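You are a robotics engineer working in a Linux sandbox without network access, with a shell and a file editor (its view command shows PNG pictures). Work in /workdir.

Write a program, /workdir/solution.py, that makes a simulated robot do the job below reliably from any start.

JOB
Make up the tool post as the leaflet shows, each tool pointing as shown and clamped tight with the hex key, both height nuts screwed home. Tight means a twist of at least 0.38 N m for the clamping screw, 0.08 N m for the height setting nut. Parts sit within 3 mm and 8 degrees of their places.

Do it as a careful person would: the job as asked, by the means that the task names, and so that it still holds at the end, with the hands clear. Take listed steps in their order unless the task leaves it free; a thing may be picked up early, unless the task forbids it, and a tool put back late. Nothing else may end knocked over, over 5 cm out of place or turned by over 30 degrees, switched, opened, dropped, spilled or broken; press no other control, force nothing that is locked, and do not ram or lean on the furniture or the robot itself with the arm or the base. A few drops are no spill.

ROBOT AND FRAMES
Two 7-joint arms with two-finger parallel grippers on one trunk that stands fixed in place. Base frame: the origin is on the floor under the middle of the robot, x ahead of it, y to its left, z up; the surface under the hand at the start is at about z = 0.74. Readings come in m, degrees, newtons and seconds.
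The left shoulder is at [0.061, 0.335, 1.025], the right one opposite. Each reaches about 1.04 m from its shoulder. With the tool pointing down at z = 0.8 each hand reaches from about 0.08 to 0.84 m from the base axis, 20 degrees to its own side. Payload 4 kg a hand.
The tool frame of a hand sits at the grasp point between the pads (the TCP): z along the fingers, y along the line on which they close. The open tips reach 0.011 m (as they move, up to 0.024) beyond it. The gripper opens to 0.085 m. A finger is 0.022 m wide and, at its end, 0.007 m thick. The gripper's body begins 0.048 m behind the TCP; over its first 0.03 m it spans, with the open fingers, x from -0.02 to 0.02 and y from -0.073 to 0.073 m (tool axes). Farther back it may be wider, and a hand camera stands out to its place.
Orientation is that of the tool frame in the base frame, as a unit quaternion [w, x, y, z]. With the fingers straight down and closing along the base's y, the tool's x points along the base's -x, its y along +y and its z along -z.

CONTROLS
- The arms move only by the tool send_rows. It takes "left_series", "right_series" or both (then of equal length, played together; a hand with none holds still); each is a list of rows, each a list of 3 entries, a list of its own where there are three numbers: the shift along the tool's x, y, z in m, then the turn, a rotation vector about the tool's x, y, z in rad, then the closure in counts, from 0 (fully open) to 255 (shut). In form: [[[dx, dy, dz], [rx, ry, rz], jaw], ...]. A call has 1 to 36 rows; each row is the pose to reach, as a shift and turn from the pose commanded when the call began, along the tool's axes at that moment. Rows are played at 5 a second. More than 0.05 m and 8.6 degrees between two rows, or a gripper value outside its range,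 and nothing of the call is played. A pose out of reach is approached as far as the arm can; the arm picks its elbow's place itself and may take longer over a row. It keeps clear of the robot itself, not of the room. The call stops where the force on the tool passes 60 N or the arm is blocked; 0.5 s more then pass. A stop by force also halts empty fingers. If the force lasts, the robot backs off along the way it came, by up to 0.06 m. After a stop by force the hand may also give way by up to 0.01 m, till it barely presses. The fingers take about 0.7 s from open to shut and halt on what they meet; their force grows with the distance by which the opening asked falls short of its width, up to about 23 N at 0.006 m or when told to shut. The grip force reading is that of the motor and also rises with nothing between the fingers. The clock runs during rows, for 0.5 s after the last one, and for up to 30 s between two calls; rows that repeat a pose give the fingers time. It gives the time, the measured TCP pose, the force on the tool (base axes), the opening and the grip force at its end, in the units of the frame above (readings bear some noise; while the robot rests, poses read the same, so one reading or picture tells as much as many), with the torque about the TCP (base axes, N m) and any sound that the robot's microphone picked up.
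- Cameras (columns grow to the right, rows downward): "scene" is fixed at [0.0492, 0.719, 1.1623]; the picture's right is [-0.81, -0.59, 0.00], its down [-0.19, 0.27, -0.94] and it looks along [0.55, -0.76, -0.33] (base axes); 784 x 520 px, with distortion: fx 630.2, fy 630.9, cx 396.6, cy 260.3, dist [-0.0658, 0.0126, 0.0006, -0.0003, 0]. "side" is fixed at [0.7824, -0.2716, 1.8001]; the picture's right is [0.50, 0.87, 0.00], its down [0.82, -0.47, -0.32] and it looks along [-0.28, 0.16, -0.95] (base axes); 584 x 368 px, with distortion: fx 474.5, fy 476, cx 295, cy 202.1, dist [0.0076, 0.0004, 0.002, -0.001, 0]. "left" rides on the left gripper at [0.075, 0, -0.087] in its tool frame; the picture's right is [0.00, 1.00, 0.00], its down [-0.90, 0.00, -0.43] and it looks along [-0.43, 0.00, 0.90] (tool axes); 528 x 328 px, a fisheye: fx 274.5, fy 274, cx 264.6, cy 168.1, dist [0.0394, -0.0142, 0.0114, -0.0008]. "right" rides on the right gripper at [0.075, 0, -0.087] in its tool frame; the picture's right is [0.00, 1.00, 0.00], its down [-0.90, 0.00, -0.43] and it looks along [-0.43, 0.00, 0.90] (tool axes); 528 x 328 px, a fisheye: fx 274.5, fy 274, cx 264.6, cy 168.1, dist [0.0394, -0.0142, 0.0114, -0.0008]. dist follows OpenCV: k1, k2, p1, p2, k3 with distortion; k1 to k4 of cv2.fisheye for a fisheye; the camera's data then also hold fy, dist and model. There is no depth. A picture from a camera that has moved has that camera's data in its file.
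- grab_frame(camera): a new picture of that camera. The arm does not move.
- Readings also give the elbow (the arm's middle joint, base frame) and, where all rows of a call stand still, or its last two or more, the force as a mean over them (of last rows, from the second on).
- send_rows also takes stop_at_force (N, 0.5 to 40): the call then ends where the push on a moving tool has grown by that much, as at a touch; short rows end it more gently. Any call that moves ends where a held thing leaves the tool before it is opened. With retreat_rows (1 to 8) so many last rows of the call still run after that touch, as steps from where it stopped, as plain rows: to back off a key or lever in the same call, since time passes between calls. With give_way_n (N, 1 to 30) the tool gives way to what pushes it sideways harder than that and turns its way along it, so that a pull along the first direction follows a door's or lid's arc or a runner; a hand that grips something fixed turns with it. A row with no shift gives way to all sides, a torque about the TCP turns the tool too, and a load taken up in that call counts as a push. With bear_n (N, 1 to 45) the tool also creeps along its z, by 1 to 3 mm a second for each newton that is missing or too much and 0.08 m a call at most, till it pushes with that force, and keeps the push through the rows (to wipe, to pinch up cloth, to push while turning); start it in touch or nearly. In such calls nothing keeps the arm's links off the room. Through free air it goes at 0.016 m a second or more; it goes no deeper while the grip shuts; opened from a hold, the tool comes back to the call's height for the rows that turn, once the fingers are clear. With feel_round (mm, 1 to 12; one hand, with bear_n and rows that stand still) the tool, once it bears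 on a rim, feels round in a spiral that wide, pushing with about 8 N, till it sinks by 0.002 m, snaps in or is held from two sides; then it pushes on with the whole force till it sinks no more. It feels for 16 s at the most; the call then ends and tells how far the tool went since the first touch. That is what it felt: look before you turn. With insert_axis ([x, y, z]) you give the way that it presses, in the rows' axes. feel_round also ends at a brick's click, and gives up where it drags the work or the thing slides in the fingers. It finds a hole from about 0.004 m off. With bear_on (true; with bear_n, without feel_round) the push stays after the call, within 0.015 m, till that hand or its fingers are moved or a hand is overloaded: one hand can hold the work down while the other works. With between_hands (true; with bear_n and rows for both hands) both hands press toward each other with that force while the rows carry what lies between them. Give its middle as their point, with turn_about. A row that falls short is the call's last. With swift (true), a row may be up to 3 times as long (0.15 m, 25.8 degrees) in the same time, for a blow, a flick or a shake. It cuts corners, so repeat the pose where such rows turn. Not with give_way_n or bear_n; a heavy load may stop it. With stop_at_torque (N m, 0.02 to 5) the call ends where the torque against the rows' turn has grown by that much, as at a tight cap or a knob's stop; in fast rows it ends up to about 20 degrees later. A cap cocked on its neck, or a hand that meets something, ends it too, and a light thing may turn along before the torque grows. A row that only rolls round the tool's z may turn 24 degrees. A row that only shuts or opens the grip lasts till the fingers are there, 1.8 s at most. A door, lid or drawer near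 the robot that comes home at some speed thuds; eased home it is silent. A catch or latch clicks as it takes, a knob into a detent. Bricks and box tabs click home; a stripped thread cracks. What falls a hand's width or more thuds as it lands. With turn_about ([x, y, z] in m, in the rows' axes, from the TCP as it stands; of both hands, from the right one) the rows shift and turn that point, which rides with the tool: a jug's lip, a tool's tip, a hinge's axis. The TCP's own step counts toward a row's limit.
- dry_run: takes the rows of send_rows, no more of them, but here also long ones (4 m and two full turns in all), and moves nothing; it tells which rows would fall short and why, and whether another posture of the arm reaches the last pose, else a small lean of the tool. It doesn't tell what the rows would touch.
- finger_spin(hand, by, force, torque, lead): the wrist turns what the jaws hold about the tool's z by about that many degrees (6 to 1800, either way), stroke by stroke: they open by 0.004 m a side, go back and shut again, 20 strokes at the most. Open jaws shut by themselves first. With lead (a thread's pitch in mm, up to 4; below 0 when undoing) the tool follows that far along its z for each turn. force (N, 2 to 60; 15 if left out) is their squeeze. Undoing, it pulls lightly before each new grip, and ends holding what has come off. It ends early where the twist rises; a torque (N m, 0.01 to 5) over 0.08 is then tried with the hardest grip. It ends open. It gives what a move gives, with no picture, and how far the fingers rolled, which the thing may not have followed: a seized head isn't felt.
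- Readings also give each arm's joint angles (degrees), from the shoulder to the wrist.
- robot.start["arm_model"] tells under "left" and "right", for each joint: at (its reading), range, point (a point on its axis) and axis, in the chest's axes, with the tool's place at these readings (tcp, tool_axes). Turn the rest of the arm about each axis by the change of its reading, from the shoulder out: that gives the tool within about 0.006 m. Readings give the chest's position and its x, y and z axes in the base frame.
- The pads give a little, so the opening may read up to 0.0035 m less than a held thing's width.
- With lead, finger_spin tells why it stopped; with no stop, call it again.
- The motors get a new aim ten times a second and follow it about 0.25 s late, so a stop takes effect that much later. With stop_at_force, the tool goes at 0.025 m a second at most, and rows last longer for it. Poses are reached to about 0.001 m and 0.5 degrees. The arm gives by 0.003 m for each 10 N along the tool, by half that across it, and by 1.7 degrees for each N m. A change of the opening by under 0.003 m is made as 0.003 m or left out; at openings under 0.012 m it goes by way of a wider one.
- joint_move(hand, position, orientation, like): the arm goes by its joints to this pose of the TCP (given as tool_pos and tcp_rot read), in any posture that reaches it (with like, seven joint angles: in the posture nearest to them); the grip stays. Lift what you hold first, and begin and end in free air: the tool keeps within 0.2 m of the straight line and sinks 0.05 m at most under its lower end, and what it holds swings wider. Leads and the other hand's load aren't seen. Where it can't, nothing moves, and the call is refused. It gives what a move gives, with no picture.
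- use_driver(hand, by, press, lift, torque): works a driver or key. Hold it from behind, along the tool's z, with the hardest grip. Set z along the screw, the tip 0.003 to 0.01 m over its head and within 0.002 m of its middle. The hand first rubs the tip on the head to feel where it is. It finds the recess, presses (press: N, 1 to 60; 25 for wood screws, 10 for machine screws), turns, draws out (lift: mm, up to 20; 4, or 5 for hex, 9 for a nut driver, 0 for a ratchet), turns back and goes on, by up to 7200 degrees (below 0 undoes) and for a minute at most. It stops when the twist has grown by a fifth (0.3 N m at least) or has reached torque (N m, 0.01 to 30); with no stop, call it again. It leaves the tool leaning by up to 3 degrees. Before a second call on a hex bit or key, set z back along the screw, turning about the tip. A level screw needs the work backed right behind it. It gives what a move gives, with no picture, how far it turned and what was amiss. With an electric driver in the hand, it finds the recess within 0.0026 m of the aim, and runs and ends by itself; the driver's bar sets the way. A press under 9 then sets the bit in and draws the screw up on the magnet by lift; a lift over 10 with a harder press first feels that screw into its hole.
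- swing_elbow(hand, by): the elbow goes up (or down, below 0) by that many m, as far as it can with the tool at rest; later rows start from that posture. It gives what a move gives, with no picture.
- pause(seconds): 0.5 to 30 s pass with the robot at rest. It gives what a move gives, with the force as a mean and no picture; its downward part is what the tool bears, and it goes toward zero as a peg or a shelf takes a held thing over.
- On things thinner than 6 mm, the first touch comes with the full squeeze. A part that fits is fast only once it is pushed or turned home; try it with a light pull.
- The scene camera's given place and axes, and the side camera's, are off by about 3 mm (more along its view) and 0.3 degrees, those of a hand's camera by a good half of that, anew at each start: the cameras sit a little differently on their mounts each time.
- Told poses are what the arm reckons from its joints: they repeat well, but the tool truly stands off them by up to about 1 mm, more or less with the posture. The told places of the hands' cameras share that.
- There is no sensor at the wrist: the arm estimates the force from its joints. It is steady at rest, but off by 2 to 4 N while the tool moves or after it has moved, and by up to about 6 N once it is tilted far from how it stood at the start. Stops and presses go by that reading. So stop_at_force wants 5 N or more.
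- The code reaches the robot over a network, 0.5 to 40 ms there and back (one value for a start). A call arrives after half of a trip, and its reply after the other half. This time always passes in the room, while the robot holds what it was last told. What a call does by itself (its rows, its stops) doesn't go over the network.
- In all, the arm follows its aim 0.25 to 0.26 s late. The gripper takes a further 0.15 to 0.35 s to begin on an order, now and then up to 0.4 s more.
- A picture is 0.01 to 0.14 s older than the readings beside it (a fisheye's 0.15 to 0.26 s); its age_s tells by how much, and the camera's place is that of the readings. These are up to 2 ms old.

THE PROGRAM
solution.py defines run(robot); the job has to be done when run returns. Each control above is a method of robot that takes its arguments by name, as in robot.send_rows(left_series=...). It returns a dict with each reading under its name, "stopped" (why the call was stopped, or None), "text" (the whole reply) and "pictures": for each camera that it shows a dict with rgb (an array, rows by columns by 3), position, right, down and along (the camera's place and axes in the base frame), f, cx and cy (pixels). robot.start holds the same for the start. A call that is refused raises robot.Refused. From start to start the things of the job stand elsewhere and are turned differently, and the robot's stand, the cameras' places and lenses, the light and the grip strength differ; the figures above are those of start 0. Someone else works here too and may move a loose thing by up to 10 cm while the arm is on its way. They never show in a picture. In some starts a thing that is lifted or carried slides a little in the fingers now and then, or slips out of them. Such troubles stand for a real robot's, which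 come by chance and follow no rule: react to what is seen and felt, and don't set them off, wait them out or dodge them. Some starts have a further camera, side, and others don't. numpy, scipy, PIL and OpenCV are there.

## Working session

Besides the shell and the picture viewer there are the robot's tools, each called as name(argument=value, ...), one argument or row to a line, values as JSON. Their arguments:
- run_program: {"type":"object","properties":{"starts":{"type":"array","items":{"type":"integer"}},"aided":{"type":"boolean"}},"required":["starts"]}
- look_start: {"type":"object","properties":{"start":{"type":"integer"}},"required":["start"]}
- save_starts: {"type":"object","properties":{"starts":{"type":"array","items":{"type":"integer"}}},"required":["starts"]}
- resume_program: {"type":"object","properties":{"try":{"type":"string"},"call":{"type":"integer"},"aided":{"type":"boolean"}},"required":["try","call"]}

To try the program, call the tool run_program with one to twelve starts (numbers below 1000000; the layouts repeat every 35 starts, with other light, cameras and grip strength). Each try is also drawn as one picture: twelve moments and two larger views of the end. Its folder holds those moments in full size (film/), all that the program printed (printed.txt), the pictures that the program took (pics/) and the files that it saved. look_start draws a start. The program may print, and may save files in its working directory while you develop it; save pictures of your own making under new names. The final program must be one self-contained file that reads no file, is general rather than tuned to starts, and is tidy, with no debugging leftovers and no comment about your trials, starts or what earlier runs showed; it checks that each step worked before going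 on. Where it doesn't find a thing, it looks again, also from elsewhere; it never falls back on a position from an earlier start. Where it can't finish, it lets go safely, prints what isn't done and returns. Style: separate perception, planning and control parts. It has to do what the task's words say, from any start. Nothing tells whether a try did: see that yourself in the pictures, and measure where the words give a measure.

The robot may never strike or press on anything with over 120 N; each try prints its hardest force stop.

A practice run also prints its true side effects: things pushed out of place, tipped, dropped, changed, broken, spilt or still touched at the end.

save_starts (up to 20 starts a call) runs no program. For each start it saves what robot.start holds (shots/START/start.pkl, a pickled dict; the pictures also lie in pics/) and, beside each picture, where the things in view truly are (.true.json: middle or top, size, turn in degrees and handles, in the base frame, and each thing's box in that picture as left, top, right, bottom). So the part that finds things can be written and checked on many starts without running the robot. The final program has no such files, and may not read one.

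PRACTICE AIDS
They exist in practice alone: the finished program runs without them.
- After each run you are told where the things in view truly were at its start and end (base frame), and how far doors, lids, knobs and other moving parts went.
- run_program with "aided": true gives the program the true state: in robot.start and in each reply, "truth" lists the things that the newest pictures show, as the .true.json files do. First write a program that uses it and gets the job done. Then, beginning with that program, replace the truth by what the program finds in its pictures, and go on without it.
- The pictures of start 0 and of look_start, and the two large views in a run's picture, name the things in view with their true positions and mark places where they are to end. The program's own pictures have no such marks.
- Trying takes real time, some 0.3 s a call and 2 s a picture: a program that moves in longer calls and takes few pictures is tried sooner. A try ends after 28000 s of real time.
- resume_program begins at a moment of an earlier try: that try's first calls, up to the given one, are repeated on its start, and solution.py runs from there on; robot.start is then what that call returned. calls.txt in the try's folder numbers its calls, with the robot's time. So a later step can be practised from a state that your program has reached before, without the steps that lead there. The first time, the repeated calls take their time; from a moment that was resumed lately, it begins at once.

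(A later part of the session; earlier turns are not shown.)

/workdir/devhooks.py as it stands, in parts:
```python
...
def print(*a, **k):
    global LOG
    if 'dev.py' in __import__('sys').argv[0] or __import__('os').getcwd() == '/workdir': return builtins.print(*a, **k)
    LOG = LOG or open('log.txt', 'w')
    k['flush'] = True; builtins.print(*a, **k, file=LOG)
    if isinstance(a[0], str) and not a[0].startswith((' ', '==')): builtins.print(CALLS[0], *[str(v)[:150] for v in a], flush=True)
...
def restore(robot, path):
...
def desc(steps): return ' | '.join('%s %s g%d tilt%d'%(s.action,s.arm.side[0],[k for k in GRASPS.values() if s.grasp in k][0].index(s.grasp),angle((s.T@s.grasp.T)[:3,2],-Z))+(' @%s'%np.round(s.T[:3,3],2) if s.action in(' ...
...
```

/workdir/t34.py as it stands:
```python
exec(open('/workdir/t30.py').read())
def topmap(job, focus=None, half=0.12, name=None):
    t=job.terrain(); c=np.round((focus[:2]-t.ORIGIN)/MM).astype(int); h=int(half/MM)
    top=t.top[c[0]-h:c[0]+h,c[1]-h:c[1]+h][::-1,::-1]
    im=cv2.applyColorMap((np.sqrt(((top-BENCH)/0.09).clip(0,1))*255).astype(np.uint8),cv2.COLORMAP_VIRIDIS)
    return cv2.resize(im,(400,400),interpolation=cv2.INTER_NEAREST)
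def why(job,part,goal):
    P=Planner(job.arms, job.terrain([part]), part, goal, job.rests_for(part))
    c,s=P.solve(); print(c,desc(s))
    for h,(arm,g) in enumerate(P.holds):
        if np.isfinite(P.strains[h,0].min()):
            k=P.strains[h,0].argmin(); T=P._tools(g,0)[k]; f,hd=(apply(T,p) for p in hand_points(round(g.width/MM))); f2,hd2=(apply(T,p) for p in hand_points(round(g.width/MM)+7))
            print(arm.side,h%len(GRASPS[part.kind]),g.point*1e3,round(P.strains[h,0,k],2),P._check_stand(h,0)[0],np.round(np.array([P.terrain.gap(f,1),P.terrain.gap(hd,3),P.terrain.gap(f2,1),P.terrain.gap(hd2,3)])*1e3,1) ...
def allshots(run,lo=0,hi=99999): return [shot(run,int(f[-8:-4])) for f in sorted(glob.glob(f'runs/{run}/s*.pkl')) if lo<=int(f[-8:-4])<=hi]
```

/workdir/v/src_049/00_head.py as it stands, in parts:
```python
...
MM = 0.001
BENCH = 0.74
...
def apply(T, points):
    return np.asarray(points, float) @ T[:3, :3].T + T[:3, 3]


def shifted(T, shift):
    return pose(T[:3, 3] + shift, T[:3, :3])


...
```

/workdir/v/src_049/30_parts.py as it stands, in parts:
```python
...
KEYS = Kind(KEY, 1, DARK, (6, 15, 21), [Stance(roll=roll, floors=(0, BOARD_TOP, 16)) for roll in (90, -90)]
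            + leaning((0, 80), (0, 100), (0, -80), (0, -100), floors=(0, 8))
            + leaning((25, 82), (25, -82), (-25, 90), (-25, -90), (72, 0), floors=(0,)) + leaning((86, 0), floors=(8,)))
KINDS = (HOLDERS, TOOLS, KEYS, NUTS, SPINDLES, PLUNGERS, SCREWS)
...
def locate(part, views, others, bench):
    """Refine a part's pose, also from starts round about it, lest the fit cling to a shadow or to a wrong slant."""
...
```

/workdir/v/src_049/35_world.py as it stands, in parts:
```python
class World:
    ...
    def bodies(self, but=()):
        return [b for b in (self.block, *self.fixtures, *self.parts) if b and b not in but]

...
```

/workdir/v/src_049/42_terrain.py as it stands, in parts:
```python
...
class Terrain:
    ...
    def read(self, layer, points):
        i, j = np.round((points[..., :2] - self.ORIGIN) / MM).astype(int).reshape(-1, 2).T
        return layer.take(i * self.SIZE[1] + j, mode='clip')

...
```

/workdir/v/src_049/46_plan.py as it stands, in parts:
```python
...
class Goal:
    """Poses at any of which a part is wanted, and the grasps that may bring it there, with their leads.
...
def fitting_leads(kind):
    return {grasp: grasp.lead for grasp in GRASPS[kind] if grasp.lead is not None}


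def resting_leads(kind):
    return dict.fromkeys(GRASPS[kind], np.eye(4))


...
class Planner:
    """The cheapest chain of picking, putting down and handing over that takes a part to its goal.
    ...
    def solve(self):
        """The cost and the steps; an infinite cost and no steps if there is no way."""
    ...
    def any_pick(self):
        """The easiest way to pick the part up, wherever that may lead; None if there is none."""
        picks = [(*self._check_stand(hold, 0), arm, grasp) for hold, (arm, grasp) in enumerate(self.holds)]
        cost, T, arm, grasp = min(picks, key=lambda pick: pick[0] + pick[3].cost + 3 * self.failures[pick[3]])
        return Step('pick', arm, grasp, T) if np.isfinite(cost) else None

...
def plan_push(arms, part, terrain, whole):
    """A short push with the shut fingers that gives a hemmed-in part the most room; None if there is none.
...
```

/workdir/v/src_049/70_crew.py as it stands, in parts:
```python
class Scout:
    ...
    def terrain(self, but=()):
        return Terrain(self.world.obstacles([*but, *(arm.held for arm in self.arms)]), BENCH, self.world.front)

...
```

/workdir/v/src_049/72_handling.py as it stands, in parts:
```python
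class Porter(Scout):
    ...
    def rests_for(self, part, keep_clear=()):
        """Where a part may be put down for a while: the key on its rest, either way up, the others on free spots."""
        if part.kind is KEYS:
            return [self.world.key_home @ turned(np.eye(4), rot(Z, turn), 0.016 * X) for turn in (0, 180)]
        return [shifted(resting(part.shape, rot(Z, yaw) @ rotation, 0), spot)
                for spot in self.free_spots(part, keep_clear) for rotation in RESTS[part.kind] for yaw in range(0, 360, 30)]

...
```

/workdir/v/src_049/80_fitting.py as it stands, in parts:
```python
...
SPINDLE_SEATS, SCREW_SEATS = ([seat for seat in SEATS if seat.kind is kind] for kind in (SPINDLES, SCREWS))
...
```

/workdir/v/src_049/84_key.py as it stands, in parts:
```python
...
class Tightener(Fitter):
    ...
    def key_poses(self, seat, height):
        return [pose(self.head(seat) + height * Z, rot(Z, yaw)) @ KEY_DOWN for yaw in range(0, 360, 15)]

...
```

run_program(
  starts=[11,12,14,15,16,21,22,23],
  aided=true,
)

```text
start 11: the program ran to its end; ended at 2935 s after 1452 calls; force stops 0; side effects: none; picture: runs/049_start11/film.png
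truly, at the start (base frame, m): locking plunger middle [0.539, 0.056, 0.748], turned -2.0 degrees; cam spindle middle [0.562, -0.048, 0.762], turned -156.0 degrees; spare tool holder middle [0.446, -0.108, 0.768], turned -24.0 degrees; spare turning tool middle [0.669, -0.311, 0.753], turned -49.0 degrees; locking plunger middle [0.448, 0.337, 0.748], turned -116.0 degrees; cam spindle middle [0.58, 0.256, 0.771], turned -17.0 degrees; spare tool holder middle [0.45, 0.172, 0.768], turned 60.0 degrees; spare turning tool middle [0.57, 0.152, 0.746], turned 90.0 degrees; clamping screw middle [0.593, -0.194, 0.754], turned 111.0 degrees; clamping screw middle [0.606, -0.283, 0.754], turned 7.0 degrees; height setting nut middle [0.543, -0.097, 0.755], turned -107.0 degrees; clamping screw middle [0.621, 0.26, 0.754], turned -138.0 degrees; clamping screw middle [0.582, 0.438, 0.745], turned -124.0 degrees; height setting nut middle [0.433, 0.263, 0.755], turned -177.0 degrees; first holder board middle [0.605, -0.215, 0.759], turned -90.0 degrees; large hex key middle [0.464, 0.031, 0.759], turned -100.0 degrees
truly, at the end (base frame, m): locking plunger middle [0.655, -0.011, 0.793], turned 90.0 degrees; cam spindle middle [0.655, 0.01, 0.81], turned 92.0 degrees; spare tool holder middle [0.655, -0.03, 0.798], turned -91.0 degrees; spare turning tool middle [0.647, -0.039, 0.786], turned -89.0 degrees; locking plunger middle [0.655, 0.071, 0.793], turned -91.0 degrees; cam spindle middle [0.656, 0.051, 0.81], turned -152.0 degrees; spare tool holder middle [0.655, 0.091, 0.798], turned 91.0 degrees; spare turning tool middle [0.664, 0.098, 0.786], turned 91.0 degrees; clamping screw middle [0.681, 0.1, 0.806], turned 74.0 degrees; clamping screw middle [0.681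, -0.039, 0.806], turned -108.0 degrees; height setting nut middle [0.543, -0.097, 0.755], turned -107.0 degrees; clamping screw middle [0.629, 0.099, 0.806], turned 73.0 degrees; clamping screw middle [0.629, -0.038, 0.806], turned -154.0 degrees; height setting nut middle [0.433, 0.263, 0.755], turned -177.0 degrees; yellow duster middle [0.568, -0.695, 0.759], its own corners [[0.672, -0.774, 0.756], [0.605, -0.677, 0.743], [0.565, -0.538, 0.741], [0.485, -0.783, 0.741]], 35% lying open; second holder board middle [0.605, 0.275, 0.759], turned -90.0 degrees
89 fit the left plunger: a plunger is not where it should be
452 fit the far left screw: a screw is not where it should be
511 fit the far left screw: a screw is not where it should be
550 INJECTED drop of screw [0.638, 0.108, 0.861]
550 fit the far left screw: a screw is not where it should be
627 fit the far right screw: a screw is not where it should be
1140 tighten the near right screw: a key is not where it should be
1235 tighten the near right screw: a key is not where it should be
1262 tighten the near right screw: a key is not where it should be
1284 tighten the near right screw: a key is not where it should be
1298 tighten the near right screw: a key is not where it should be
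1434 tighten the near right screw: no key is to be seen
1439 Not done: tighten the near right screw, put the key back, fit the left nut, fit the right nut, check the left spindle, check the right spindle, put th
1452 VERDICT ['left nut [-111.7 -183.3  -77.1] turn 0 tilt 0', 'right nut [-111.7  -71.3  -77.1] turn 0 tilt 0'] wall 2518

start 12: the program ran to its end; ended at 2629 s after 940 calls; force stops 0; side effects: none; picture: runs/049_start12/film.png
truly, at the start (base frame, m): locking plunger middle [0.526, -0.358, 0.748], turned 89.0 degrees; cam spindle middle [0.654, -0.287, 0.771], turned -29.0 degrees; spare tool holder middle [0.647, -0.163, 0.777], turned 20.0 degrees; spare turning tool middle [0.605, -0.325, 0.746], turned -90.0 degrees; locking plunger middle [0.442, 0.313, 0.748], turned 94.0 degrees; cam spindle middle [0.58, 0.225, 0.773], turned -90.0 degrees; spare tool holder middle [0.433, 0.226, 0.768], turned -17.0 degrees; spare turning tool middle [0.546, 0.148, 0.751], turned 10.0 degrees; clamping screw middle [0.58, -0.22, 0.765], turned -90.0 degrees; clamping screw middle [0.585, -0.283, 0.754], turned 123.0 degrees; height setting nut middle [0.868, -0.228, 0.755], turned 180.0 degrees; clamping screw middle [0.58, 0.28, 0.765], turned -90.0 degrees; clamping screw middle [0.614, 0.3, 0.754], turned -30.0 degrees; height setting nut middle [0.697, 0.335, 0.764], turned -154.0 degrees; first holder board middle [0.605, -0.215, 0.759], turned -90.0 degrees; large hex key middle [0.475, 0.009, 0.759], turned -85.0 degrees
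truly, at the end (base frame, m): locking plunger middle [0.655, -0.011, 0.793], turned 90.0 degrees; cam spindle middle [0.655, 0.009, 0.81], turned -29.0 degrees; spare tool holder middle [0.655, -0.03, 0.798], turned -91.0 degrees; spare turning tool middle [0.646, -0.037, 0.786], turned -92.0 degrees; cam spindle middle [0.655, 0.051, 0.81], turned -30.0 degrees; spare tool holder middle [0.655, 0.091, 0.798], turned 89.0 degrees; spare turning tool middle [0.663, 0.097, 0.786], turned 89.0 degrees; clamping screw middle [0.681, -0.039, 0.806], turned -32.0 degrees; clamping screw middle [0.629, -0.038, 0.806], turned 4.0 degrees; height setting nut middle [0.868, -0.228, 0.755], turned 180.0 degrees; clamping screw middle [0.681, 0.099, 0.806], turned 100.0 degrees; clamping screw middle [0.629, 0.1, 0.806], turned 93.0 degrees; height setting nut middle [0.697, 0.335, 0.764], turned -154.0 degrees; yellow duster middle [0.568, -0.695, 0.759], its own corners [[0.672, -0.774, 0.756], [0.605, -0.677, 0.743], [0.565, -0.538, 0.741], [0.485, -0.783, 0.741]], 35% lying open; second holder board middle [0.605, 0.275, 0.759], turned -90.0 degrees
564 INJECTED drop of screw [0.567, -0.243, 0.826]
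564 fit the near right screw: a screw is not where it should be
598 fit the near right screw: a screw is not where it should be
737 INJECTED drop of key [0.479, -0.008, 0.882]
737 tighten the near left screw: a key is not where it should be
772 tighten the near left screw: a key is not where it should be
807 tighten the near left screw: a key is not where it should be
845 tighten the near left screw: a key is not where it should be
883 tighten the near left screw: a key is not where it should be
921 tighten the near left screw: a key is not where it should be
927 Not done: tighten the near left screw, tighten the far left screw, tighten the far right screw, tighten the near right screw, put the key back, fit th
940 VERDICT ['left nut [ 46.  248.4 -68.2] turn 0 tilt 0', 'right nut [ 209.6 -204.8  -76.9] turn 0 tilt 0'] wall 2135

start 14: the program ran to its end; ended at 1154 s after 788 calls; force stops 0; side effects: none; picture: runs/049_start14/film.png
truly, at the start (base frame, m): locking plunger middle [0.767, -0.294, 0.757], turned 159.0 degrees; cam spindle middle [0.605, -0.243, 0.771], turned 1.0 degrees; spare tool holder middle [0.507, -0.155, 0.768], turned -98.0 degrees; spare turning tool middle [0.534, -0.34, 0.755], turned 66.0 degrees; locking plunger middle [0.722, 0.176, 0.757], turned -46.0 degrees; cam spindle middle [0.668, 0.185, 0.771], turned 129.0 degrees; spare tool holder middle [0.49, 0.156, 0.768], turned 28.0 degrees; spare turning tool middle [0.744, 0.314, 0.755], turned -49.0 degrees; clamping screw middle [0.646, -0.26, 0.754], turned 108.0 degrees; clamping screw middle [0.647, -0.364, 0.745], turned 12.0 degrees; height setting nut middle [0.648, -0.49, 0.755], turned 72.0 degrees; clamping screw middle [0.677, 0.272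, 0.754], turned 3.0 degrees; clamping screw middle [0.63, 0.326, 0.745], turned 25.0 degrees; height setting nut middle [0.591, 0.28, 0.764], turned 5.0 degrees; second holder board middle [0.655, 0.225, 0.759], turned -90.0 degrees; large hex key middle [0.527, -0.018, 0.759], turned -66.0 degrees
truly, at the end (base frame, m): locking plunger middle [0.708, -0.064, 0.793], turned -90.0 degrees; cam spindle middle [0.708, -0.045, 0.81], turned -90.0 degrees; spare tool holder middle [0.501, 0.113, 0.782], turned -33.0 degrees; spare turning tool middle [0.534, -0.34, 0.755], turned 66.0 degrees; locking plunger middle [0.708, 0.017, 0.793], turned 90.0 degrees; cam spindle middle [0.708, -0.003, 0.81], turned 151.0 degrees; spare tool holder middle [0.708, 0.036, 0.798], turned 90.0 degrees; spare turning tool middle [0.744, 0.314, 0.755], turned -49.0 degrees; clamping screw middle [0.646, -0.26, 0.754], turned 110.0 degrees; clamping screw middle [0.647, -0.364, 0.745], turned 12.0 degrees; height setting nut middle [0.648, -0.49, 0.755], turned 72.0 degrees; clamping screw middle [0.677, 0.272, 0.754], turned 3.0 degrees; clamping screw middle [0.63, 0.326, 0.745], turned 25.0 degrees; height setting nut middle [0.591, 0.28, 0.764], turned 5.0 degrees; yellow duster middle [0.618, -0.745, 0.759], its own corners [[0.722, -0.824, 0.756], [0.655, -0.727, 0.743], [0.615, -0.588, 0.741], [0.535, -0.833, 0.741]], 35% lying open
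296 INJECTED drop of holder [0.63, -0.1, 0.878]
296 fit the right holder: a holder is not where it should be
356 fit the right holder: a holder is not where it should be
492 fit the right holder: no holder is to be seen
560 fit the right holder: no holder is to be seen
680 fit the right holder: no holder is to be seen
748 fit the right holder: no holder is to be seen
775 Not done: fit the right holder, fit the left tool, fit the right tool, fit the near left screw, fit the far left screw, fit the far right screw, fit t
788 VERDICT ['right holder [ -0.7 119.    0.2] turn 179 tilt 0', 'left tool [ -8.  -67.3  -4.5] turn 179 tilt 0', 'right tool [ 8.  67.3 -4.5] turn 0 tilt 0', 'ne wall 1158

start 15: the program ran to its end; ended at 2548 s after 1086 calls; force stops 0; side effects: none; picture: runs/049_start15/film.png
truly, at the start (base frame, m): locking plunger middle [0.456, -0.211, 0.757], turned -48.0 degrees; cam spindle middle [0.405, -0.135, 0.762], turned 41.0 degrees; spare tool holder middle [0.648, -0.17, 0.777], turned -128.0 degrees; spare turning tool middle [0.541, -0.328, 0.746], turned -66.0 degrees; locking plunger middle [0.47, 0.127, 0.748], turned 63.0 degrees; cam spindle middle [0.53, 0.225, 0.773], turned -90.0 degrees; spare tool holder middle [0.415, 0.41, 0.768], turned 128.0 degrees; spare turning tool middle [0.451, 0.296, 0.755], turned 89.0 degrees; clamping screw middle [0.53, -0.22, 0.765], turned -90.0 degrees; clamping screw middle [0.555, -0.259, 0.754], turned -111.0 degrees; height setting nut middle [0.401, -0.187, 0.755], turned -39.0 degrees; clamping screw middle [0.553, 0.264, 0.754], turned 61.0 degrees; clamping screw middle [0.535, 0.377, 0.745], turned -25.0 degrees; height setting nut middle [0.627, 0.424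, 0.755], turned 106.0 degrees; second holder board middle [0.555, 0.275, 0.759], turned -90.0 degrees; first holder board middle [0.555, -0.215, 0.759], turned -90.0 degrees
truly, at the end (base frame, m): locking plunger middle [0.605, -0.011, 0.793], turned 90.0 degrees; cam spindle middle [0.605, 0.009, 0.81], turned 150.0 degrees; spare tool holder middle [0.605, -0.03, 0.798], turned -89.0 degrees; spare turning tool middle [0.597, -0.037, 0.786], turned -88.0 degrees; locking plunger middle [0.605, 0.071, 0.793], turned 90.0 degrees; cam spindle middle [0.605, 0.051, 0.81], turned 150.0 degrees; spare tool holder middle [0.605, 0.09, 0.798], turned 89.0 degrees; spare turning tool middle [0.612, 0.097, 0.786], turned 88.0 degrees; clamping screw middle [0.579, -0.039, 0.806], turned -67.0 degrees; clamping screw middle [0.631, -0.038, 0.806], turned -90.0 degrees; height setting nut middle [0.401, -0.187, 0.755], turned -39.0 degrees; clamping screw middle [0.579, 0.099, 0.806], turned 167.0 degrees; clamping screw middle [0.631, 0.098, 0.806], turned 72.0 degrees; height setting nut middle [0.627, 0.424, 0.755], turned 106.0 degrees; yellow duster middle [0.518, -0.695, 0.759], its own corners [[0.621, -0.775, 0.756], [0.554, -0.677, 0.743], [0.515, -0.539, 0.741], [0.435, -0.784, 0.741]], 35% lying open; second holder board middle [0.555, 0.275, 0.759], turned -90.0 degrees
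135 fit the right plunger: a plunger is not where it should be
176 INJECTED drop of plunger [0.6, -0.05, 0.858]
176 fit the right plunger: a plunger is not where it should be
836 tighten the far left screw: the key did not get into the screw
898 INJECTED drop of key [0.595, -0.03, 0.871]
898 tighten the far right screw: a key is not where it should be
927 tighten the far right screw: a key is not where it should be
963 tighten the far right screw: a key is not where it should be
998 tighten the far right screw: a key is not where it should be
1031 tighten the far right screw: a key is not where it should be
1067 tighten the far right screw: the fingers did not get hold of the key
1073 Not done: tighten the far right screw, tighten the near right screw, put the key back, fit the left nut, fit the right nut, check the left spindle, ch
1086 VERDICT ['left nut [ 23.  337.9 -77.4] turn 0 tilt 0', 'right nut [-204.5 -160.5  -76.1] turn 0 tilt 0'] wall 2274

start 16: the program ran to its end; ended at 795 s after 507 calls; force stops 0; side effects: none; picture: runs/049_start16/film.png
truly, at the start (base frame, m): locking plunger middle [0.59, -0.275, 0.757], turned -49.0 degrees; cam spindle middle [0.487, -0.171, 0.762], turned 36.0 degrees; spare tool holder middle [0.853, -0.382, 0.768], turned 175.0 degrees; spare turning tool middle [0.495, -0.061, 0.746], turned 13.0 degrees; locking plunger middle [0.61, 0.056, 0.748], turned 19.0 degrees; cam spindle middle [0.624, 0.225, 0.773], turned -87.0 degrees; spare tool holder middle [0.637, 0.393, 0.772], turned 73.0 degrees; spare turning tool middle [0.556, 0.132, 0.746], turned 109.0 degrees; clamping screw middle [0.673, -0.25, 0.754], turned -97.0 degrees; clamping screw middle [0.625, -0.233, 0.754], turned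 -77.0 degrees; height setting nut middle [0.758, -0.202, 0.764], turned -115.0 degrees; clamping screw middle [0.621, 0.28, 0.765], turned -87.0 degrees; clamping screw middle [0.619, 0.33, 0.765], turned -87.0 degrees; height setting nut middle [0.821, 0.114, 0.755], turned -64.0 degrees; second holder board middle [0.646, 0.276, 0.759], turned -87.0 degrees; large hex key middle [0.539, -0.007, 0.759], turned -84.0 degrees
truly, at the end (base frame, m): locking plunger middle [0.706, 0.073, 0.793], turned -89.0 degrees; cam spindle middle [0.707, 0.011, 0.81], turned -89.0 degrees; spare tool holder middle [0.949, -0.354, 0.768], turned 170.0 degrees; spare turning tool middle [0.495, -0.061, 0.746], turned 13.0 degrees; locking plunger middle [0.707, -0.008, 0.793], turned 91.0 degrees; cam spindle middle [0.706, 0.053, 0.81], turned -149.0 degrees; spare tool holder middle [0.706, 0.092, 0.798], turned 91.0 degrees; spare turning tool middle [0.556, 0.132, 0.746], turned 109.0 degrees; clamping screw middle [0.673, -0.25, 0.754], turned -97.0 degrees; clamping screw middle [0.625, -0.233, 0.754], turned -77.0 degrees; height setting nut middle [0.758, -0.202, 0.764], turned -115.0 degrees; clamping screw middle [0.621, 0.28, 0.765], turned -87.0 degrees; clamping screw middle [0.619, 0.33, 0.765], turned -87.0 degrees; height setting nut middle [0.821, 0.114, 0.755], turned -64.0 degrees; yellow duster middle [0.618, -0.695, 0.759], its own corners [[0.721, -0.775, 0.756], [0.654, -0.677, 0.743], [0.615, -0.539, 0.741], [0.535, -0.784, 0.741]], 35% lying open
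324 fit the right holder: a holder is not where it should be
358 fit the right holder: a holder is not where it should be
384 fit the right holder: a holder is not where it should be
412 fit the right holder: a holder is not where it should be
440 fit the right holder: a holder is not where it should be
468 fit the right holder: a holder is not where it should be
494 Not done: fit the right holder, fit the left tool, fit the right tool, fit the near left screw, fit the far left screw, fit the far right screw, fit t
507 VERDICT ['right holder [ -0.1 119.    0.2] turn 179 tilt 0', 'left tool [ -8.  -67.2  -4.5] turn 179 tilt 0', 'right tool [ 8.  67.2 -4.5] turn 0 tilt 0', 'ne wall 765

start 21: the program ran to its end; ended at 3500 s after 1546 calls; force stops 0; side effects: none; picture: runs/049_start21/film.png
truly, at the start (base frame, m): locking plunger middle [0.579, -0.176, 0.752], turned 153.0 degrees; cam spindle middle [0.581, -0.23, 0.762], turned -17.0 degrees; spare tool holder middle [0.701, -0.054, 0.768], turned 95.0 degrees; spare turning tool middle [0.727, -0.26, 0.754], turned -178.0 degrees; locking plunger middle [0.517, 0.293, 0.748], turned 167.0 degrees; cam spindle middle [0.68, 0.275, 0.773], turned -90.0 degrees; spare tool holder middle [0.619, 0.333, 0.777], turned -170.0 degrees; spare turning tool middle [0.78, 0.23, 0.754], turned 141.0 degrees; clamping screw middle [0.68, -0.17, 0.765], turned -90.0 degrees; clamping screw middle [0.652, -0.274, 0.745], turned -161.0 degrees; height setting nut middle [0.773, -0.145, 0.764], turned 170.0 degrees; clamping screw middle [0.68, 0.33, 0.765], turned -90.0 degrees; clamping screw middle [0.666, 0.43, 0.745], turned 101.0 degrees; height setting nut middle [0.696, 0.489, 0.755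], turned 180.0 degrees; first holder board middle [0.705, -0.165, 0.759], turned -90.0 degrees; large hex key middle [0.585, 0.124, 0.759], turned -79.0 degrees
truly, at the end (base frame, m): locking plunger middle [0.747, 0.044, 0.793], turned -89.0 degrees; cam spindle middle [0.747, 0.063, 0.81], turned 151.0 degrees; spare tool holder middle [0.747, 0.024, 0.798], turned -90.0 degrees; spare turning tool middle [0.741, 0.017, 0.786], turned -90.0 degrees; locking plunger middle [0.747, 0.125, 0.793], turned -89.0 degrees; cam spindle middle [0.747, 0.105, 0.81], turned -30.0 degrees; spare tool holder middle [0.746, 0.144, 0.798], turned 90.0 degrees; spare turning tool middle [0.754, 0.152, 0.786], turned 90.0 degrees; clamping screw middle [0.773, 0.016, 0.806], turned -61.0 degrees; clamping screw middle [0.721, 0.016, 0.806], turned -135.0 degrees; height setting nut middle [0.747, 0.028, 0.832], turned 174.0 degrees; clamping screw middle [0.72, 0.153, 0.806], turned -107.0 degrees; clamping screw middle [0.772, 0.153, 0.806], turned 133.0 degrees; height setting nut middle [0.746, 0.14, 0.832], turned -67.0 degrees; yellow duster middle [0.668, -0.645, 0.759], its own corners [[0.772, -0.724, 0.756], [0.705, -0.627, 0.743], [0.665, -0.488, 0.741], [0.585, -0.733, 0.741]], 35% lying open
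497 fit the far left screw: the fingers did not get hold of the screw
701 INJECTED drop of screw [0.633, -0.014, 0.863]
701 fit the near right screw: a screw is not where it should be
801 fit the near right screw: a screw is not where it should be
903 fit the near right screw: the fingers did not get hold of the screw
915 fit the near right screw: a screw is not where it should be
1284 INJECTED drop of key [0.601, -0.027, 0.914]
1284 put the key back: a key is not where it should be
1533 The tool post is made up.
1546 VERDICT fine wall 2843

start 22: the program ran to its end; ended at 2576 s after 1185 calls; force stops 0; side effects: post key on the floor; picture: runs/049_start22/film.png
truly, at the start (base frame, m): locking plunger middle [0.651, -0.139, 0.748], turned 172.0 degrees; cam spindle middle [0.622, -0.261, 0.771], turned -133.0 degrees; spare tool holder middle [0.524, -0.275, 0.768], turned 30.0 degrees; spare turning tool middle [0.715, -0.383, 0.746], turned -74.0 degrees; locking plunger middle [0.575, -0.143, 0.748], turned 93.0 degrees; cam spindle middle [0.725, 0.261, 0.771], turned 43.0 degrees; spare tool holder middle [0.795, 0.117, 0.774], turned 51.0 degrees; spare turning tool middle [0.616, 0.121, 0.752], turned 113.0 degrees; clamping screw middle [0.68, -0.27, 0.765], turned -90.0 degrees; clamping screw middle [0.658, -0.302, 0.754], turned -43.0 degrees; height setting nut middle [0.657, 0.05, 0.755], turned 69.0 degrees; clamping screw middle [0.729, 0.191, 0.754], turned 30.0 degrees; clamping screw middle [0.68, 0.28, 0.765], turned -90.0 degrees; height setting nut middle [0.78, 0.268, 0.764], turned -81.0 degrees; first holder board middle [0.705, -0.265, 0.759], turned -90.0 degrees; large hex key middle [0.576, -0.004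, 0.759], turned -87.0 degrees
truly, at the end (base frame, m): locking plunger middle [0.755, 0.017, 0.793], turned -90.0 degrees; cam spindle middle [0.755, -0.045, 0.81], turned 30.0 degrees; spare tool holder middle [0.755, -0.084, 0.798], turned -90.0 degrees; spare turning tool middle [0.747, -0.092, 0.786], turned -88.0 degrees; locking plunger middle [0.755, -0.064, 0.793], turned -90.0 degrees; cam spindle middle [0.755, -0.003, 0.81], turned 29.0 degrees; spare tool holder middle [0.755, 0.036, 0.798], turned 90.0 degrees; spare turning tool middle [0.765, 0.044, 0.786], turned 92.0 degrees; clamping screw middle [0.781, -0.092, 0.806], turned -61.0 degrees; clamping screw middle [0.729, -0.093, 0.806], turned 121.0 degrees; height setting nut middle [0.664, 0.385, 0.755], turned 77.0 degrees; clamping screw middle [0.781, 0.044, 0.806], turned 88.0 degrees; clamping screw middle [0.729, 0.044, 0.806], turned 43.0 degrees; height setting nut middle [0.78, 0.268, 0.764], turned -81.0 degrees; yellow duster middle [0.668, -0.745, 0.759], its own corners [[0.772, -0.824, 0.756], [0.705, -0.727, 0.743], [0.665, -0.588, 0.741], [0.585, -0.833, 0.741]], 35% lying open
393 fit the left tool: a tool is not where it should be
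646 fit the near right screw: there is no free way for the hand
659 INJECTED drop of screw [0.641, -0.212, 0.842]
659 fit the near right screw: a screw is not where it should be
743 INJECTED drop of key [0.55, -0.016, 0.847]
743 tighten the near left screw: a key is not where it should be
835 tighten the near left screw: a key is not where it should be
908 tighten the near left screw: a key is not where it should be
982 tighten the near left screw: a key is not where it should be
1055 tighten the near left screw: a key is not where it should be
1129 tighten the near left screw: a key is not where it should be
1172 Not done: tighten the near left screw, tighten the far left screw, tighten the far right screw, tighten the near right screw, put the key back, fit th
1185 VERDICT ['left nut [ 22.7 236.1 -68. ] turn 0 tilt 0', 'right nut [ 22.7 348.1 -68. ] turn 0 tilt 0'] wall 2165

start 23: the program ran to its end; ended at 1084 s after 688 calls; force stops 0; side effects: none; picture: runs/049_start23/film.png
truly, at the start (base frame, m): locking plunger middle [0.587, -0.056, 0.748], turned -77.0 degrees; cam spindle middle [0.651, -0.365, 0.762], turned 93.0 degrees; spare tool holder middle [0.526, -0.123, 0.774], turned -168.0 degrees; spare turning tool middle [0.572, -0.33, 0.751], turned -54.0 degrees; locking plunger middle [0.659, 0.152, 0.748], turned -87.0 degrees; cam spindle middle [0.63, 0.225, 0.773], turned -90.0 degrees; spare tool holder middle [0.511, 0.312, 0.773], turned 100.0 degrees; spare turning tool middle [0.783, 0.321, 0.752], turned 20.0 degrees; clamping screw middle [0.683, -0.256, 0.754], turned 143.0 degrees; clamping screw middle [0.643, -0.32, 0.745], turned -53.0 degrees; height setting nut middle [0.709, -0.094, 0.755],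 turned -9.0 degrees; clamping screw middle [0.649, 0.267, 0.754], turned 144.0 degrees; clamping screw middle [0.611, 0.297, 0.754], turned 97.0 degrees; height setting nut middle [0.608, 0.154, 0.752], turned -77.0 degrees; second holder board middle [0.655, 0.275, 0.759], turned -90.0 degrees; large hex key middle [0.548, 0.048, 0.759], turned -57.0 degrees
truly, at the end (base frame, m): locking plunger middle [0.701, -0.008, 0.793], turned 91.0 degrees; cam spindle middle [0.701, 0.012, 0.81], turned 91.0 degrees; spare tool holder middle [0.702, -0.027, 0.798], turned -88.0 degrees; spare turning tool middle [0.572, -0.33, 0.751], turned -54.0 degrees; locking plunger middle [0.699, 0.073, 0.793], turned 91.0 degrees; cam spindle middle [0.7, 0.054, 0.81], turned -89.0 degrees; spare tool holder middle [0.699, 0.092, 0.798], turned 91.0 degrees; spare turning tool middle [0.881, 0.282, 0.746], turned 161.0 degrees; clamping screw middle [0.683, -0.256, 0.754], turned 143.0 degrees; clamping screw middle [0.643, -0.32, 0.745], turned -53.0 degrees; height setting nut middle [0.709, -0.094, 0.755], turned -10.0 degrees; clamping screw middle [0.649, 0.267, 0.754], turned 144.0 degrees; clamping screw middle [0.611, 0.297, 0.754], turned 97.0 degrees; height setting nut middle [0.608, 0.154, 0.752], turned -77.0 degrees; yellow duster middle [0.618, -0.695, 0.759], its own corners [[0.722, -0.774, 0.756], [0.655, -0.677, 0.743], [0.615, -0.538, 0.741], [0.535, -0.783, 0.741]], 35% lying open
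171 fit the left plunger: the plunger stands proud
227 INJECTED drop of plunger [0.668, -0.041, 0.858]
227 fit the right plunger: a plunger is not where it should be
259 fit the right plunger: a plunger is not where it should be
450 fit the left tool: a tool is not where it should be
483 fit the left tool: a tool is not where it should be
516 fit the left tool: a tool is not where it should be
550 fit the left tool: a tool is not where it should be
592 fit the left tool: a tool is not where it should be
632 fit the left tool: a tool is not where it should be
675 Not done: fit the left tool, fit the right tool, fit the near left screw, fit the far left screw, fit the far right screw, fit the near right screw, t
688 VERDICT ['left tool [ -7.9 -67.2  -4.5] turn 179 tilt 0', 'right tool [ 7.9 67.2 -4.5] turn 0 tilt 0', 'near left screw [-21.1 166.5 -52.2] turn 0 tilt 81', ' wall 1012
```

```bash
cd /workdir && cat pr.sh t44.py; W=200 ./pr.sh 049_start16 300 400; W=200 ./pr.sh 049_start23 425 520
```

```text
#!/bin/bash
# usage: pr.sh run [from to]  -> condensed printout
awk -v a=${2:-0} -v b=${3:-99999} '{n=($1=="#"||$1=="==")?$2:$1; if(n ~ /^[0-9]+$/) c=n} c>=a && c<=b' runs/$1/log.txt | uniq | sed -e 's/  */ /g' -e 's/np.float64//g' -e 's/array//g' | cut -c1-${W:-200}
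exec(open('/workdir/t34.py').read())
run=sys.argv[1]; ns=list(map(int,sys.argv[2:])); ims=[]
have=sorted(int(f[-8:-4]) for f in glob.glob(f'runs/{run}/s*.pkl'))
for n in ns:
    n=min(have,key=lambda h:abs(h-n)); im=shot(run,n).rgb[:,:,::-1].copy(); im=(255*(im/255.)**0.75).astype(np.uint8); cv2.putText(im,str(n),(3,14),0,0.5,(0,255,255),1); ims.append(im)
while len(ims)%3: ims.append(ims[0]*0)
cv2.imwrite('v/a.png',np.vstack([np.hstack(ims[i:i+3]) for i in range(0,len(ims),3)]))
 302 block [-0.21 -1.85 -0. ] 0.73 
 302 slid? 0.56 0.57 
 302 gauge [-0.21 -0.34 -0.1 ] [-0.21 0.74 0.45] 0.56 TRUE [ 0.79 -0.6 0.43] yaw 91.0 90 tilt 0 0.7 
 # 304 485.7 send_rows ['stopped in row 4 (left hand): force'] [-0.3 0.3 -4.1]
 304 insert [ 0.78 59.51 75.97] 39.67 
 # 305 493.6 send_rows ['the left tool went since the first touch: [-0.0004, 0.0021, -0.0426]', 'stopped in row 10 (left hand): it sank and bears again, or is held from two sides'] [ 1.6 -1.8 -2. ]
 305 felt [ 0.06 60.9 33.63] -2.67 
 312 height 0.13 [-3.9 1.5 14.5] 
 314 DRIFT left holder [-0.4 0. 0.2 0. ]
== 314 fit the right holder 0 t 502.8 wall 545 cpu 86
 314 plan holder 1.12 pick r g14 tilt17 | place r g14 tilt18
 324 inspect holder [ 0.75 0.09 -0.38] 0.08 TRUE [59.5 38.63 0.46] yaw 179.0 174 tilt 0 0.0 
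fit the right holder: a holder is not where it should be
== 325 fit the right holder 1 t 518.5 wall 560 cpu 88
 344 found [('holder', ([ 912.99, -340.22, 767.4 ]), (0.74))] {} 
 344 plan holder inf 
 351 inspect holder [-0.25 -0.19 0.13] 0.7 TRUE [ 0.28 -1.59 0.49] yaw 179.0 179 tilt 0 0.1 
 351 plan holder inf 
 357 pushed False [ 45.03 -26. 0. ] [ 41.93 -24.5 0.71] 
fit the right holder: a holder is not where it should be
== 359 fit the right holder 2 t 575.4 wall 607 cpu 93
 377 found [('holder', ([ 948.25, -352.43, 767.38]), (0.72))] {} 
 377 plan holder inf 
 384 inspect holder [-0.34 -0.41 0.19] 0.75 TRUE [ 1.11 -1.16 0.47] yaw 170.0 170 tilt 0 0.1 
 384 plan holder inf 
fit the right holder: a holder is not where it should be
== 385 fit the right holder 3 t 605.0 wall 636 cpu 98
 425 insert [ 0.17 -60.48 36.03] -0.27 
 432 height 0.68 [-3.8 -2.8 16.8] 
 434 DRIFT right holder [0.5 0. 0.2 0. ]
== 434 fit the left tool 0 t 668.7 wall 751 cpu 119
 434 plan tool inf 
 444 inspect tool [-0.02 -0.5 -0.42] 0.63 TRUE [2.19 0.06 0.34] yaw 20.0 -72 tilt 17 12.6 
 444 plan tool inf 
 449 pushed True [50.23 13.46 0. ] [ 60.59 3.18 -25.83] 
fit the left tool: a tool is not where it should be
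== 451 fit the left tool 1 t 701.8 wall 770 cpu 122
 469 found [('tool', ([795.34, 322.09, 747.88]), (0.67))] {} 
 469 plan tool inf 
 476 inspect tool [-0.56 -0.4 -1.97] 0.67 TRUE [0.75 0.61 0.09] yaw 43.0 -70 tilt 90 89.9 
 476 plan tool inf 
 482 pushed False [13.46 50.23 0. ] [13.44 49.31 0.81] 
fit the left tool: a tool is not where it should be
== 484 fit the left tool 2 t 751.3 wall 802 cpu 128
 502 found [('tool', ([804.95, 359.16, 747.23]), (0.69))] {} 
 502 plan tool 16.82 pick l g27 tilt2 | pass r g57 tilt48 @[ 0.56 -0. 0.95] | pass l g5 tilt89 @[ 0.56 -0.01 0.96] | place l g5 tilt0
 509 inspect tool [ 0.36 -0.06 -1.26] 0.73 TRUE [-0.77 0.2 0.04] yaw 165.0 -69 tilt 90 89.9 
 509 plan tool inf 
 515 pushed False [ 26. -45.03 0. ] [ 24.41 -42.45 -0.6 ] 
fit the left tool: a tool is not where it should be
== 517 fit the left tool 3 t 803.5 wall 836 cpu 135
```

```bash
cd /workdir && W=190 ./pr.sh 049_start12 735 850; python3 t44.py 049_start12 741 747 753 760 766 771
```

```text
== 738 tighten the near left screw 1 t 2338.1 wall 1925 cpu 139
 756 found [('key', ([562.54, 105.27, 742.97]), (0.83))] {'nut': 1} 
 756 plan key inf 
 765 inspect key [ 0.71 -0.24 0.08] 0.87 TRUE [ 8.62 -0.23 -0.04] yaw 104.0 14 tilt 180 89.9 
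 765 plan key inf 
 771 pushed False [-26. -45.03 0. ] [-25.19 -42.33 -0.04] 
tighten the near left screw: a key is not where it should be
== 773 tighten the near left screw 2 t 2385.5 wall 1959 cpu 147
 791 found [('key', ([544.17, 69.27, 743.66]), (0.89))] {'nut': 1} 
 791 plan key 10.63 pick r g31 tilt0 | pass l g0 tilt45 @[0.44 0. 0.96] | place l g0 tilt0
 800 inspect key [-0.74 -0.07 -0.65] 0.88 TRUE [10.44 0.1 -0.01] yaw 105.0 15 tilt 180 90.0 
 800 plan key inf 
 806 pushed False [ 0. 48. 0.] [ 0.54 44.65 0.34] 
tighten the near left screw: a key is not where it should be
== 808 tighten the near left screw 3 t 2435.2 wall 1995 cpu 155
 829 found [('key', ([544.07, 69.2 , 743.39]), (0.88))] {'nut': 1} 
 829 plan key inf 
 836 inspect key [-0.17 -0.16 -0.36] 0.83 TRUE [ 9.73 0.39 -0.03] yaw 105.0 15 tilt 180 90.0 
 836 plan key inf 
 844 pushed False [ 0. 48. 0.] [-0.34 45.37 0.1 ] 
tighten the near left screw: a key is not where it should be
== 846 tighten the near left screw 4 t 2491.8 wall 2036 cpu 165
```

View /workdir/v/a.png

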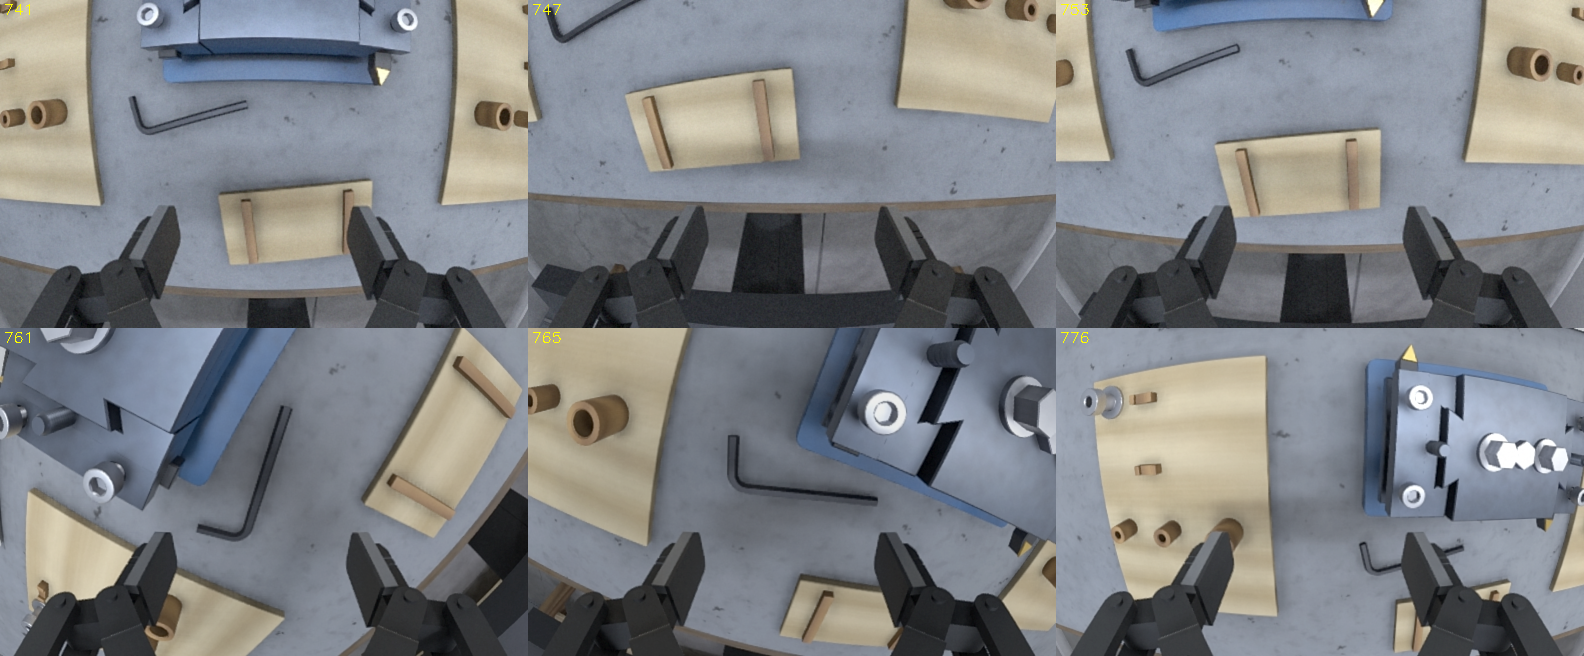

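```bash
cd /workdir && ./f.sh 6; cat > t73.py <<'EOF'
exec(open('/workdir/t34.py').read())
run, st = sys.argv[1].split('/'); kind={k.name:k for k in KINDS}[sys.argv[2]]; lo,hi=int(sys.argv[3]),int(sys.argv[4])
job=restore(None,run+'/'+st); w=job.world
views=allshots(run,lo,hi)
part=min((p for p in w.parts if p.kind is kind and not p.seat), key=lambda p: np.linalg.norm(p.middle-views[-1].eye))
if len(sys.argv)>5: part.T=shifted(part.T,np.array(eval(sys.argv[5]))*MM-part.middle)
locate(part,views[-2:],w.bodies([part]),BENCH); print(part.middle*1e3, part.match, apply(part.T,part.shape.corners)[:,2].min()-BENCH)
job.key_used=True
goal=Goal(job.key_poses(SCREW_SEATS[0],0.005), fitting_leads(KEYS), 0.015*Z, job.arms[0]) if kind is KEYS else Goal(job.rests_for(part), resting_leads(kind))
P=Planner(job.arms, job.terrain([part]), part, goal, job.rests_for(part)); c,s=P.solve(); a=P.any_pick(); print(c,desc(s), a and desc([a]))
why(job,part,goal)
push=plan_push(job.arms, part, job.terrain([part]), job.terrain()); print(push and (push[0].side, push[1], push[2], push[3]))
cv2.imwrite('v/a.png', np.hstack([cv2.resize(views[-1].rgb[:,:,::-1],(644,400)), topmap(job, part.middle)]))
EOF
python3 t73.py 049_start12/c0773 key 757 765; sed -n 55,105p src/12_shapes.py
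```

```text
3114 solution.py
[563.27 105.02 743.05] 0.8694717887157222 0.0
inf  None
inf 
left 1 [ 0.  0. 32.] 0.15 inf [ -3.  -31.4  -3.  -31.8]
left 2 [ 0.  0. 32.] 0.03 inf [ -3. -31.  -3. -31.]
left 3 [ 0.  0. 32.] 0.35 inf [ -7.4 -49.4  -7.5 -50.2]
left 4 [ 0.  0. 32.] 0.0 inf [ -7.4 -50.2  -7.5 -50.6]
left 5 [ 0.  0. 32.] 0.97 inf [ -7.4 -15.9  -7.4 -28.5]
left 6 [ 0.  0. 32.] 0.97 inf [ -7.4 -19.9  -7.4 -31.9]
left 7 [ 0.  0. 32.] 0.14 inf [  1.  -27.4   1.  -27.8]
left 8 [ 0.  0. 32.] 0.02 inf [  1. -27.   1. -27.]
left 11 [ 0.  0. 32.] 1.44 inf [ -3.7 -58.5 -10.2 -64.4]
left 12 [ 0.  0. 32.] 1.41 inf [ -3.7 -58.5  -9.2 -65.4]
left 13 [ 0.  0. 18.] 0.15 inf [ -3.  -40.  -10.1 -40.5]
left 14 [ 0.  0. 18.] 0.01 inf [ -3.  -39.2 -10.1 -41. ]
left 15 [ 0.  0. 18.] 0.36 inf [ -7.5 -49.4 -13.9 -50.2]
left 16 [ 0.  0. 18.] 0.01 inf [ -7.5 -50.2 -13.9 -50.6]
left 17 [ 0.  0. 18.] 0.97 inf [ -7.4 -31.9  -7.5 -33.1]
left 18 [ 0.  0. 18.] 0.97 inf [ -7.4 -31.9  -7.5 -37. ]
left 19 [ 0.  0. 18.] 0.14 inf [  1.  -36.   -6.1 -36.5]
left 20 [ 0.  0. 18.] 0.01 inf [  1.  -35.2  -6.1 -37. ]
left 23 [ 0.  0. 18.] 1.72 inf [ -8.3 -63.6 -15.2 -65.4]
left 24 [ 0.  0. 18.] 1.68 inf [ -8.3 -63.6 -15.2 -65.4]
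left 25 [ 0.  0. 46.] 0.16 inf [ -3.  -21.5  -3.  -31.4]
left 26 [ 0.  0. 46.] 0.05 inf [ -3.  -22.3  -3.  -31. ]
left 27 [ 0.  0. 46.] 0.35 inf [ -7.4 -41.2  -7.4 -42. ]
left 28 [ 0.  0. 46.] 0.0 inf [ -7.4 -41.4  -7.4 -42.3]
left 29 [ 0.  0. 46.] 0.96 inf [-7.4 21.4 -7.4 20.8]
left 30 [ 0.  0. 46.] 0.96 inf [-7.4 21.7 -7.4 20. ]
left 31 [ 0.  0. 46.] 0.15 inf [  1.  -17.5   1.  -27.4]
left 32 [ 0.  0. 46.] 0.05 inf [  1.  -18.3   1.  -27. ]
left 35 [ 0.  0. 46.] 1.24 inf [ -3.7 -63.6  -5.8 -65.4]
left 36 [ 0.  0. 46.] 1.22 inf [ -3.7 -63.6  -5.8 -65.4]
right 1 [ 0.  0. 32.] 0.0 inf [ -3.  -31.4  -3.  -31.8]
right 2 [ 0.  0. 32.] 0.01 inf [ -3. -31.  -3. -31.]
right 3 [ 0.  0. 32.] 0.01 inf [ -7.4 -49.4  -7.5 -50.2]
right 4 [ 0.  0. 32.] 0.01 inf [ -7.4 -50.2  -7.5 -50.6]
right 7 [ 0.  0. 32.] 0.0 inf [  1.  -27.4   1.  -27.8]
right 8 [ 0.  0. 32.] 0.01 inf [  1. -27.   1. -27.]
right 13 [ 0.  0. 18.] 0.0 inf [ -3.  -40.  -10.1 -40.5]
right 14 [ 0.  0. 18.] 0.01 inf [ -3.  -39.2 -10.1 -41. ]
right 15 [ 0.  0. 18.] 0.01 inf [ -7.5 -49.4 -13.9 -50.2]
right 16 [ 0.  0. 18.] 0.01 inf [ -7.5 -50.2 -13.9 -50.6]
right 17 [ 0.  0. 18.] 0.98 inf [ -7.4 -31.9  -7.5 -33.1]
right 18 [ 0.  0. 18.] 1.04 inf [ -7.4 -31.9  -7.5 -37. ]
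right 19 [ 0.  0. 18.] 0.0 inf [  1.  -36.   -6.1 -36.5]
right 20 [ 0.  0. 18.] 0.01 inf [  1.  -35.2  -6.1 -37. ]
right 25 [ 0.  0. 46.] 0.0 inf [ -3.  -21.5  -3.  -31.4]
right 26 [ 0.  0. 46.] 0.01 inf [ -3.  -22.3  -3.  -31. ]
right 27 [ 0.  0. 46.] 0.01 inf [ -7.4 -41.2  -7.4 -42. ]
right 28 [ 0.  0. 46.] 0.01 inf [ -7.4 -41.4  -7.4 -42.3]
right 31 [ 0.  0. 46.] 0.0 inf [  1.  -17.5   1.  -27.4]
right 32 [ 0.  0. 46.] 0.01 inf [  1.  -18.3   1.  -27. ]
('left', array([[ 0.87, -0.5 ,  0.  ,  0.6 ],
       [-0.5 , -0.87,  0.  ,  0.16],
       [ 0.  ,  0.  , -1.  ,  0.77],
       [ 0.  ,  0.  ,  0.  ,  1.  ]]), array([-0.03, -0.05,  0.  ]), False)
    return Shape('board', [box(-115, 115, -85, 85, 0, BOARD_TOP), *cradles,
                           *[Round(d, BOARD_TOP, top, SOCKET_X, side * y) for y, d, top, _ in SOCKETS]],
                 [Round(bore, BOARD_TOP, top, SOCKET_X, side * y) for y, _, top, bore in SOCKETS], step=3, skin_step=4)


BOARDS = {side: board_shape(side) for side in BOTH}
SLABS = (REST, *BOARDS.values())

# The leaflet stands on its lower edge and leans back, towards +x.
LEAFLET_UP = rot(Y, 32) @ Z
LEAFLET = Shape('leaflet', [Solid([up * LEAFLET_UP + y * Y + back * X
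                                   for up in (0, 305) for y in (-215, 215) for back in (0, 1.5)])], step=6, skin_step=8,
                middle=(0, 0, 0))
LEAFLET_STAND = Shape('stand', [Solid([(x, y, z) for y in (-170, 170) for x, z in ((5, 0), (170, 0), (90, 130))])],
                      step=20, skin_step=8)


def tip_reach(width):
    """How far the finger tips stand beyond the TCP at an opening (both in millimetres)."""
    return math.sqrt(57.5 ** 2 - (width / 2 - 5.5) ** 2) - 33


def pad_solids(width):
    tip = tip_reach(width)
    return [box(-11, 11, s * width / 2, s * (width / 2 + 7), tip - 37.5, tip) for s in BOTH]


@functools.cache
def hand_shape(width):
    """The gripper, its camera and the wrist in the tool frame, at an opening in whole millimetres."""
    h, tip = width / 2, tip_reach(width)
    backs = [box(-8, 8, s * (h + 7), s * (h + 13), tip - 37.5, tip - 6) for s in BOTH]
    links = [Solid([(a * x, s * y, z) for a in BOTH for x, y, z in (
        (15, h, tip - 36), (15, h + 15, tip - 34), (15, h + 36, tip - 39), (19, 69 + h / 7, -62),
        (20, 69 + h / 7, -92), (20, 6, -62), (20, 6, -92))]) for s in BOTH]
    return Shape('hand', [*pad_solids(width), *backs, *links, box(-20, 20, -40, 40, -104, -46), Round(80, -150, -102),
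                          box(-58, -30, -22, 22, -121, -82), box(36, 97, -16, 16, -126, -82),
                          box(30, 82, -48, 48, -175, -142), Round(96, -350, -150)], step=50, skin_step=10)


@functools.cache
def finger_screen(width):
    """The fingers, a little enlarged, as they stand in their camera's way."""
    h, tip = width / 2, tip_reach(width)
    return Shape('fingers', [solid for s in BOTH for solid in (
        box(-12, 12, s * (h + 0.3), s * (h + 15), tip - 38, tip + 1),
        Solid([(a * x, s * y, z) for a in BOTH for x, y, z in (
            (16, h - 1, tip - 34), (16, h + 16, tip - 31), (17, h + 39, tip - 37), (21, 78, -62), (21, 5, -62))]))],
        step=50, skin_step=50)
```

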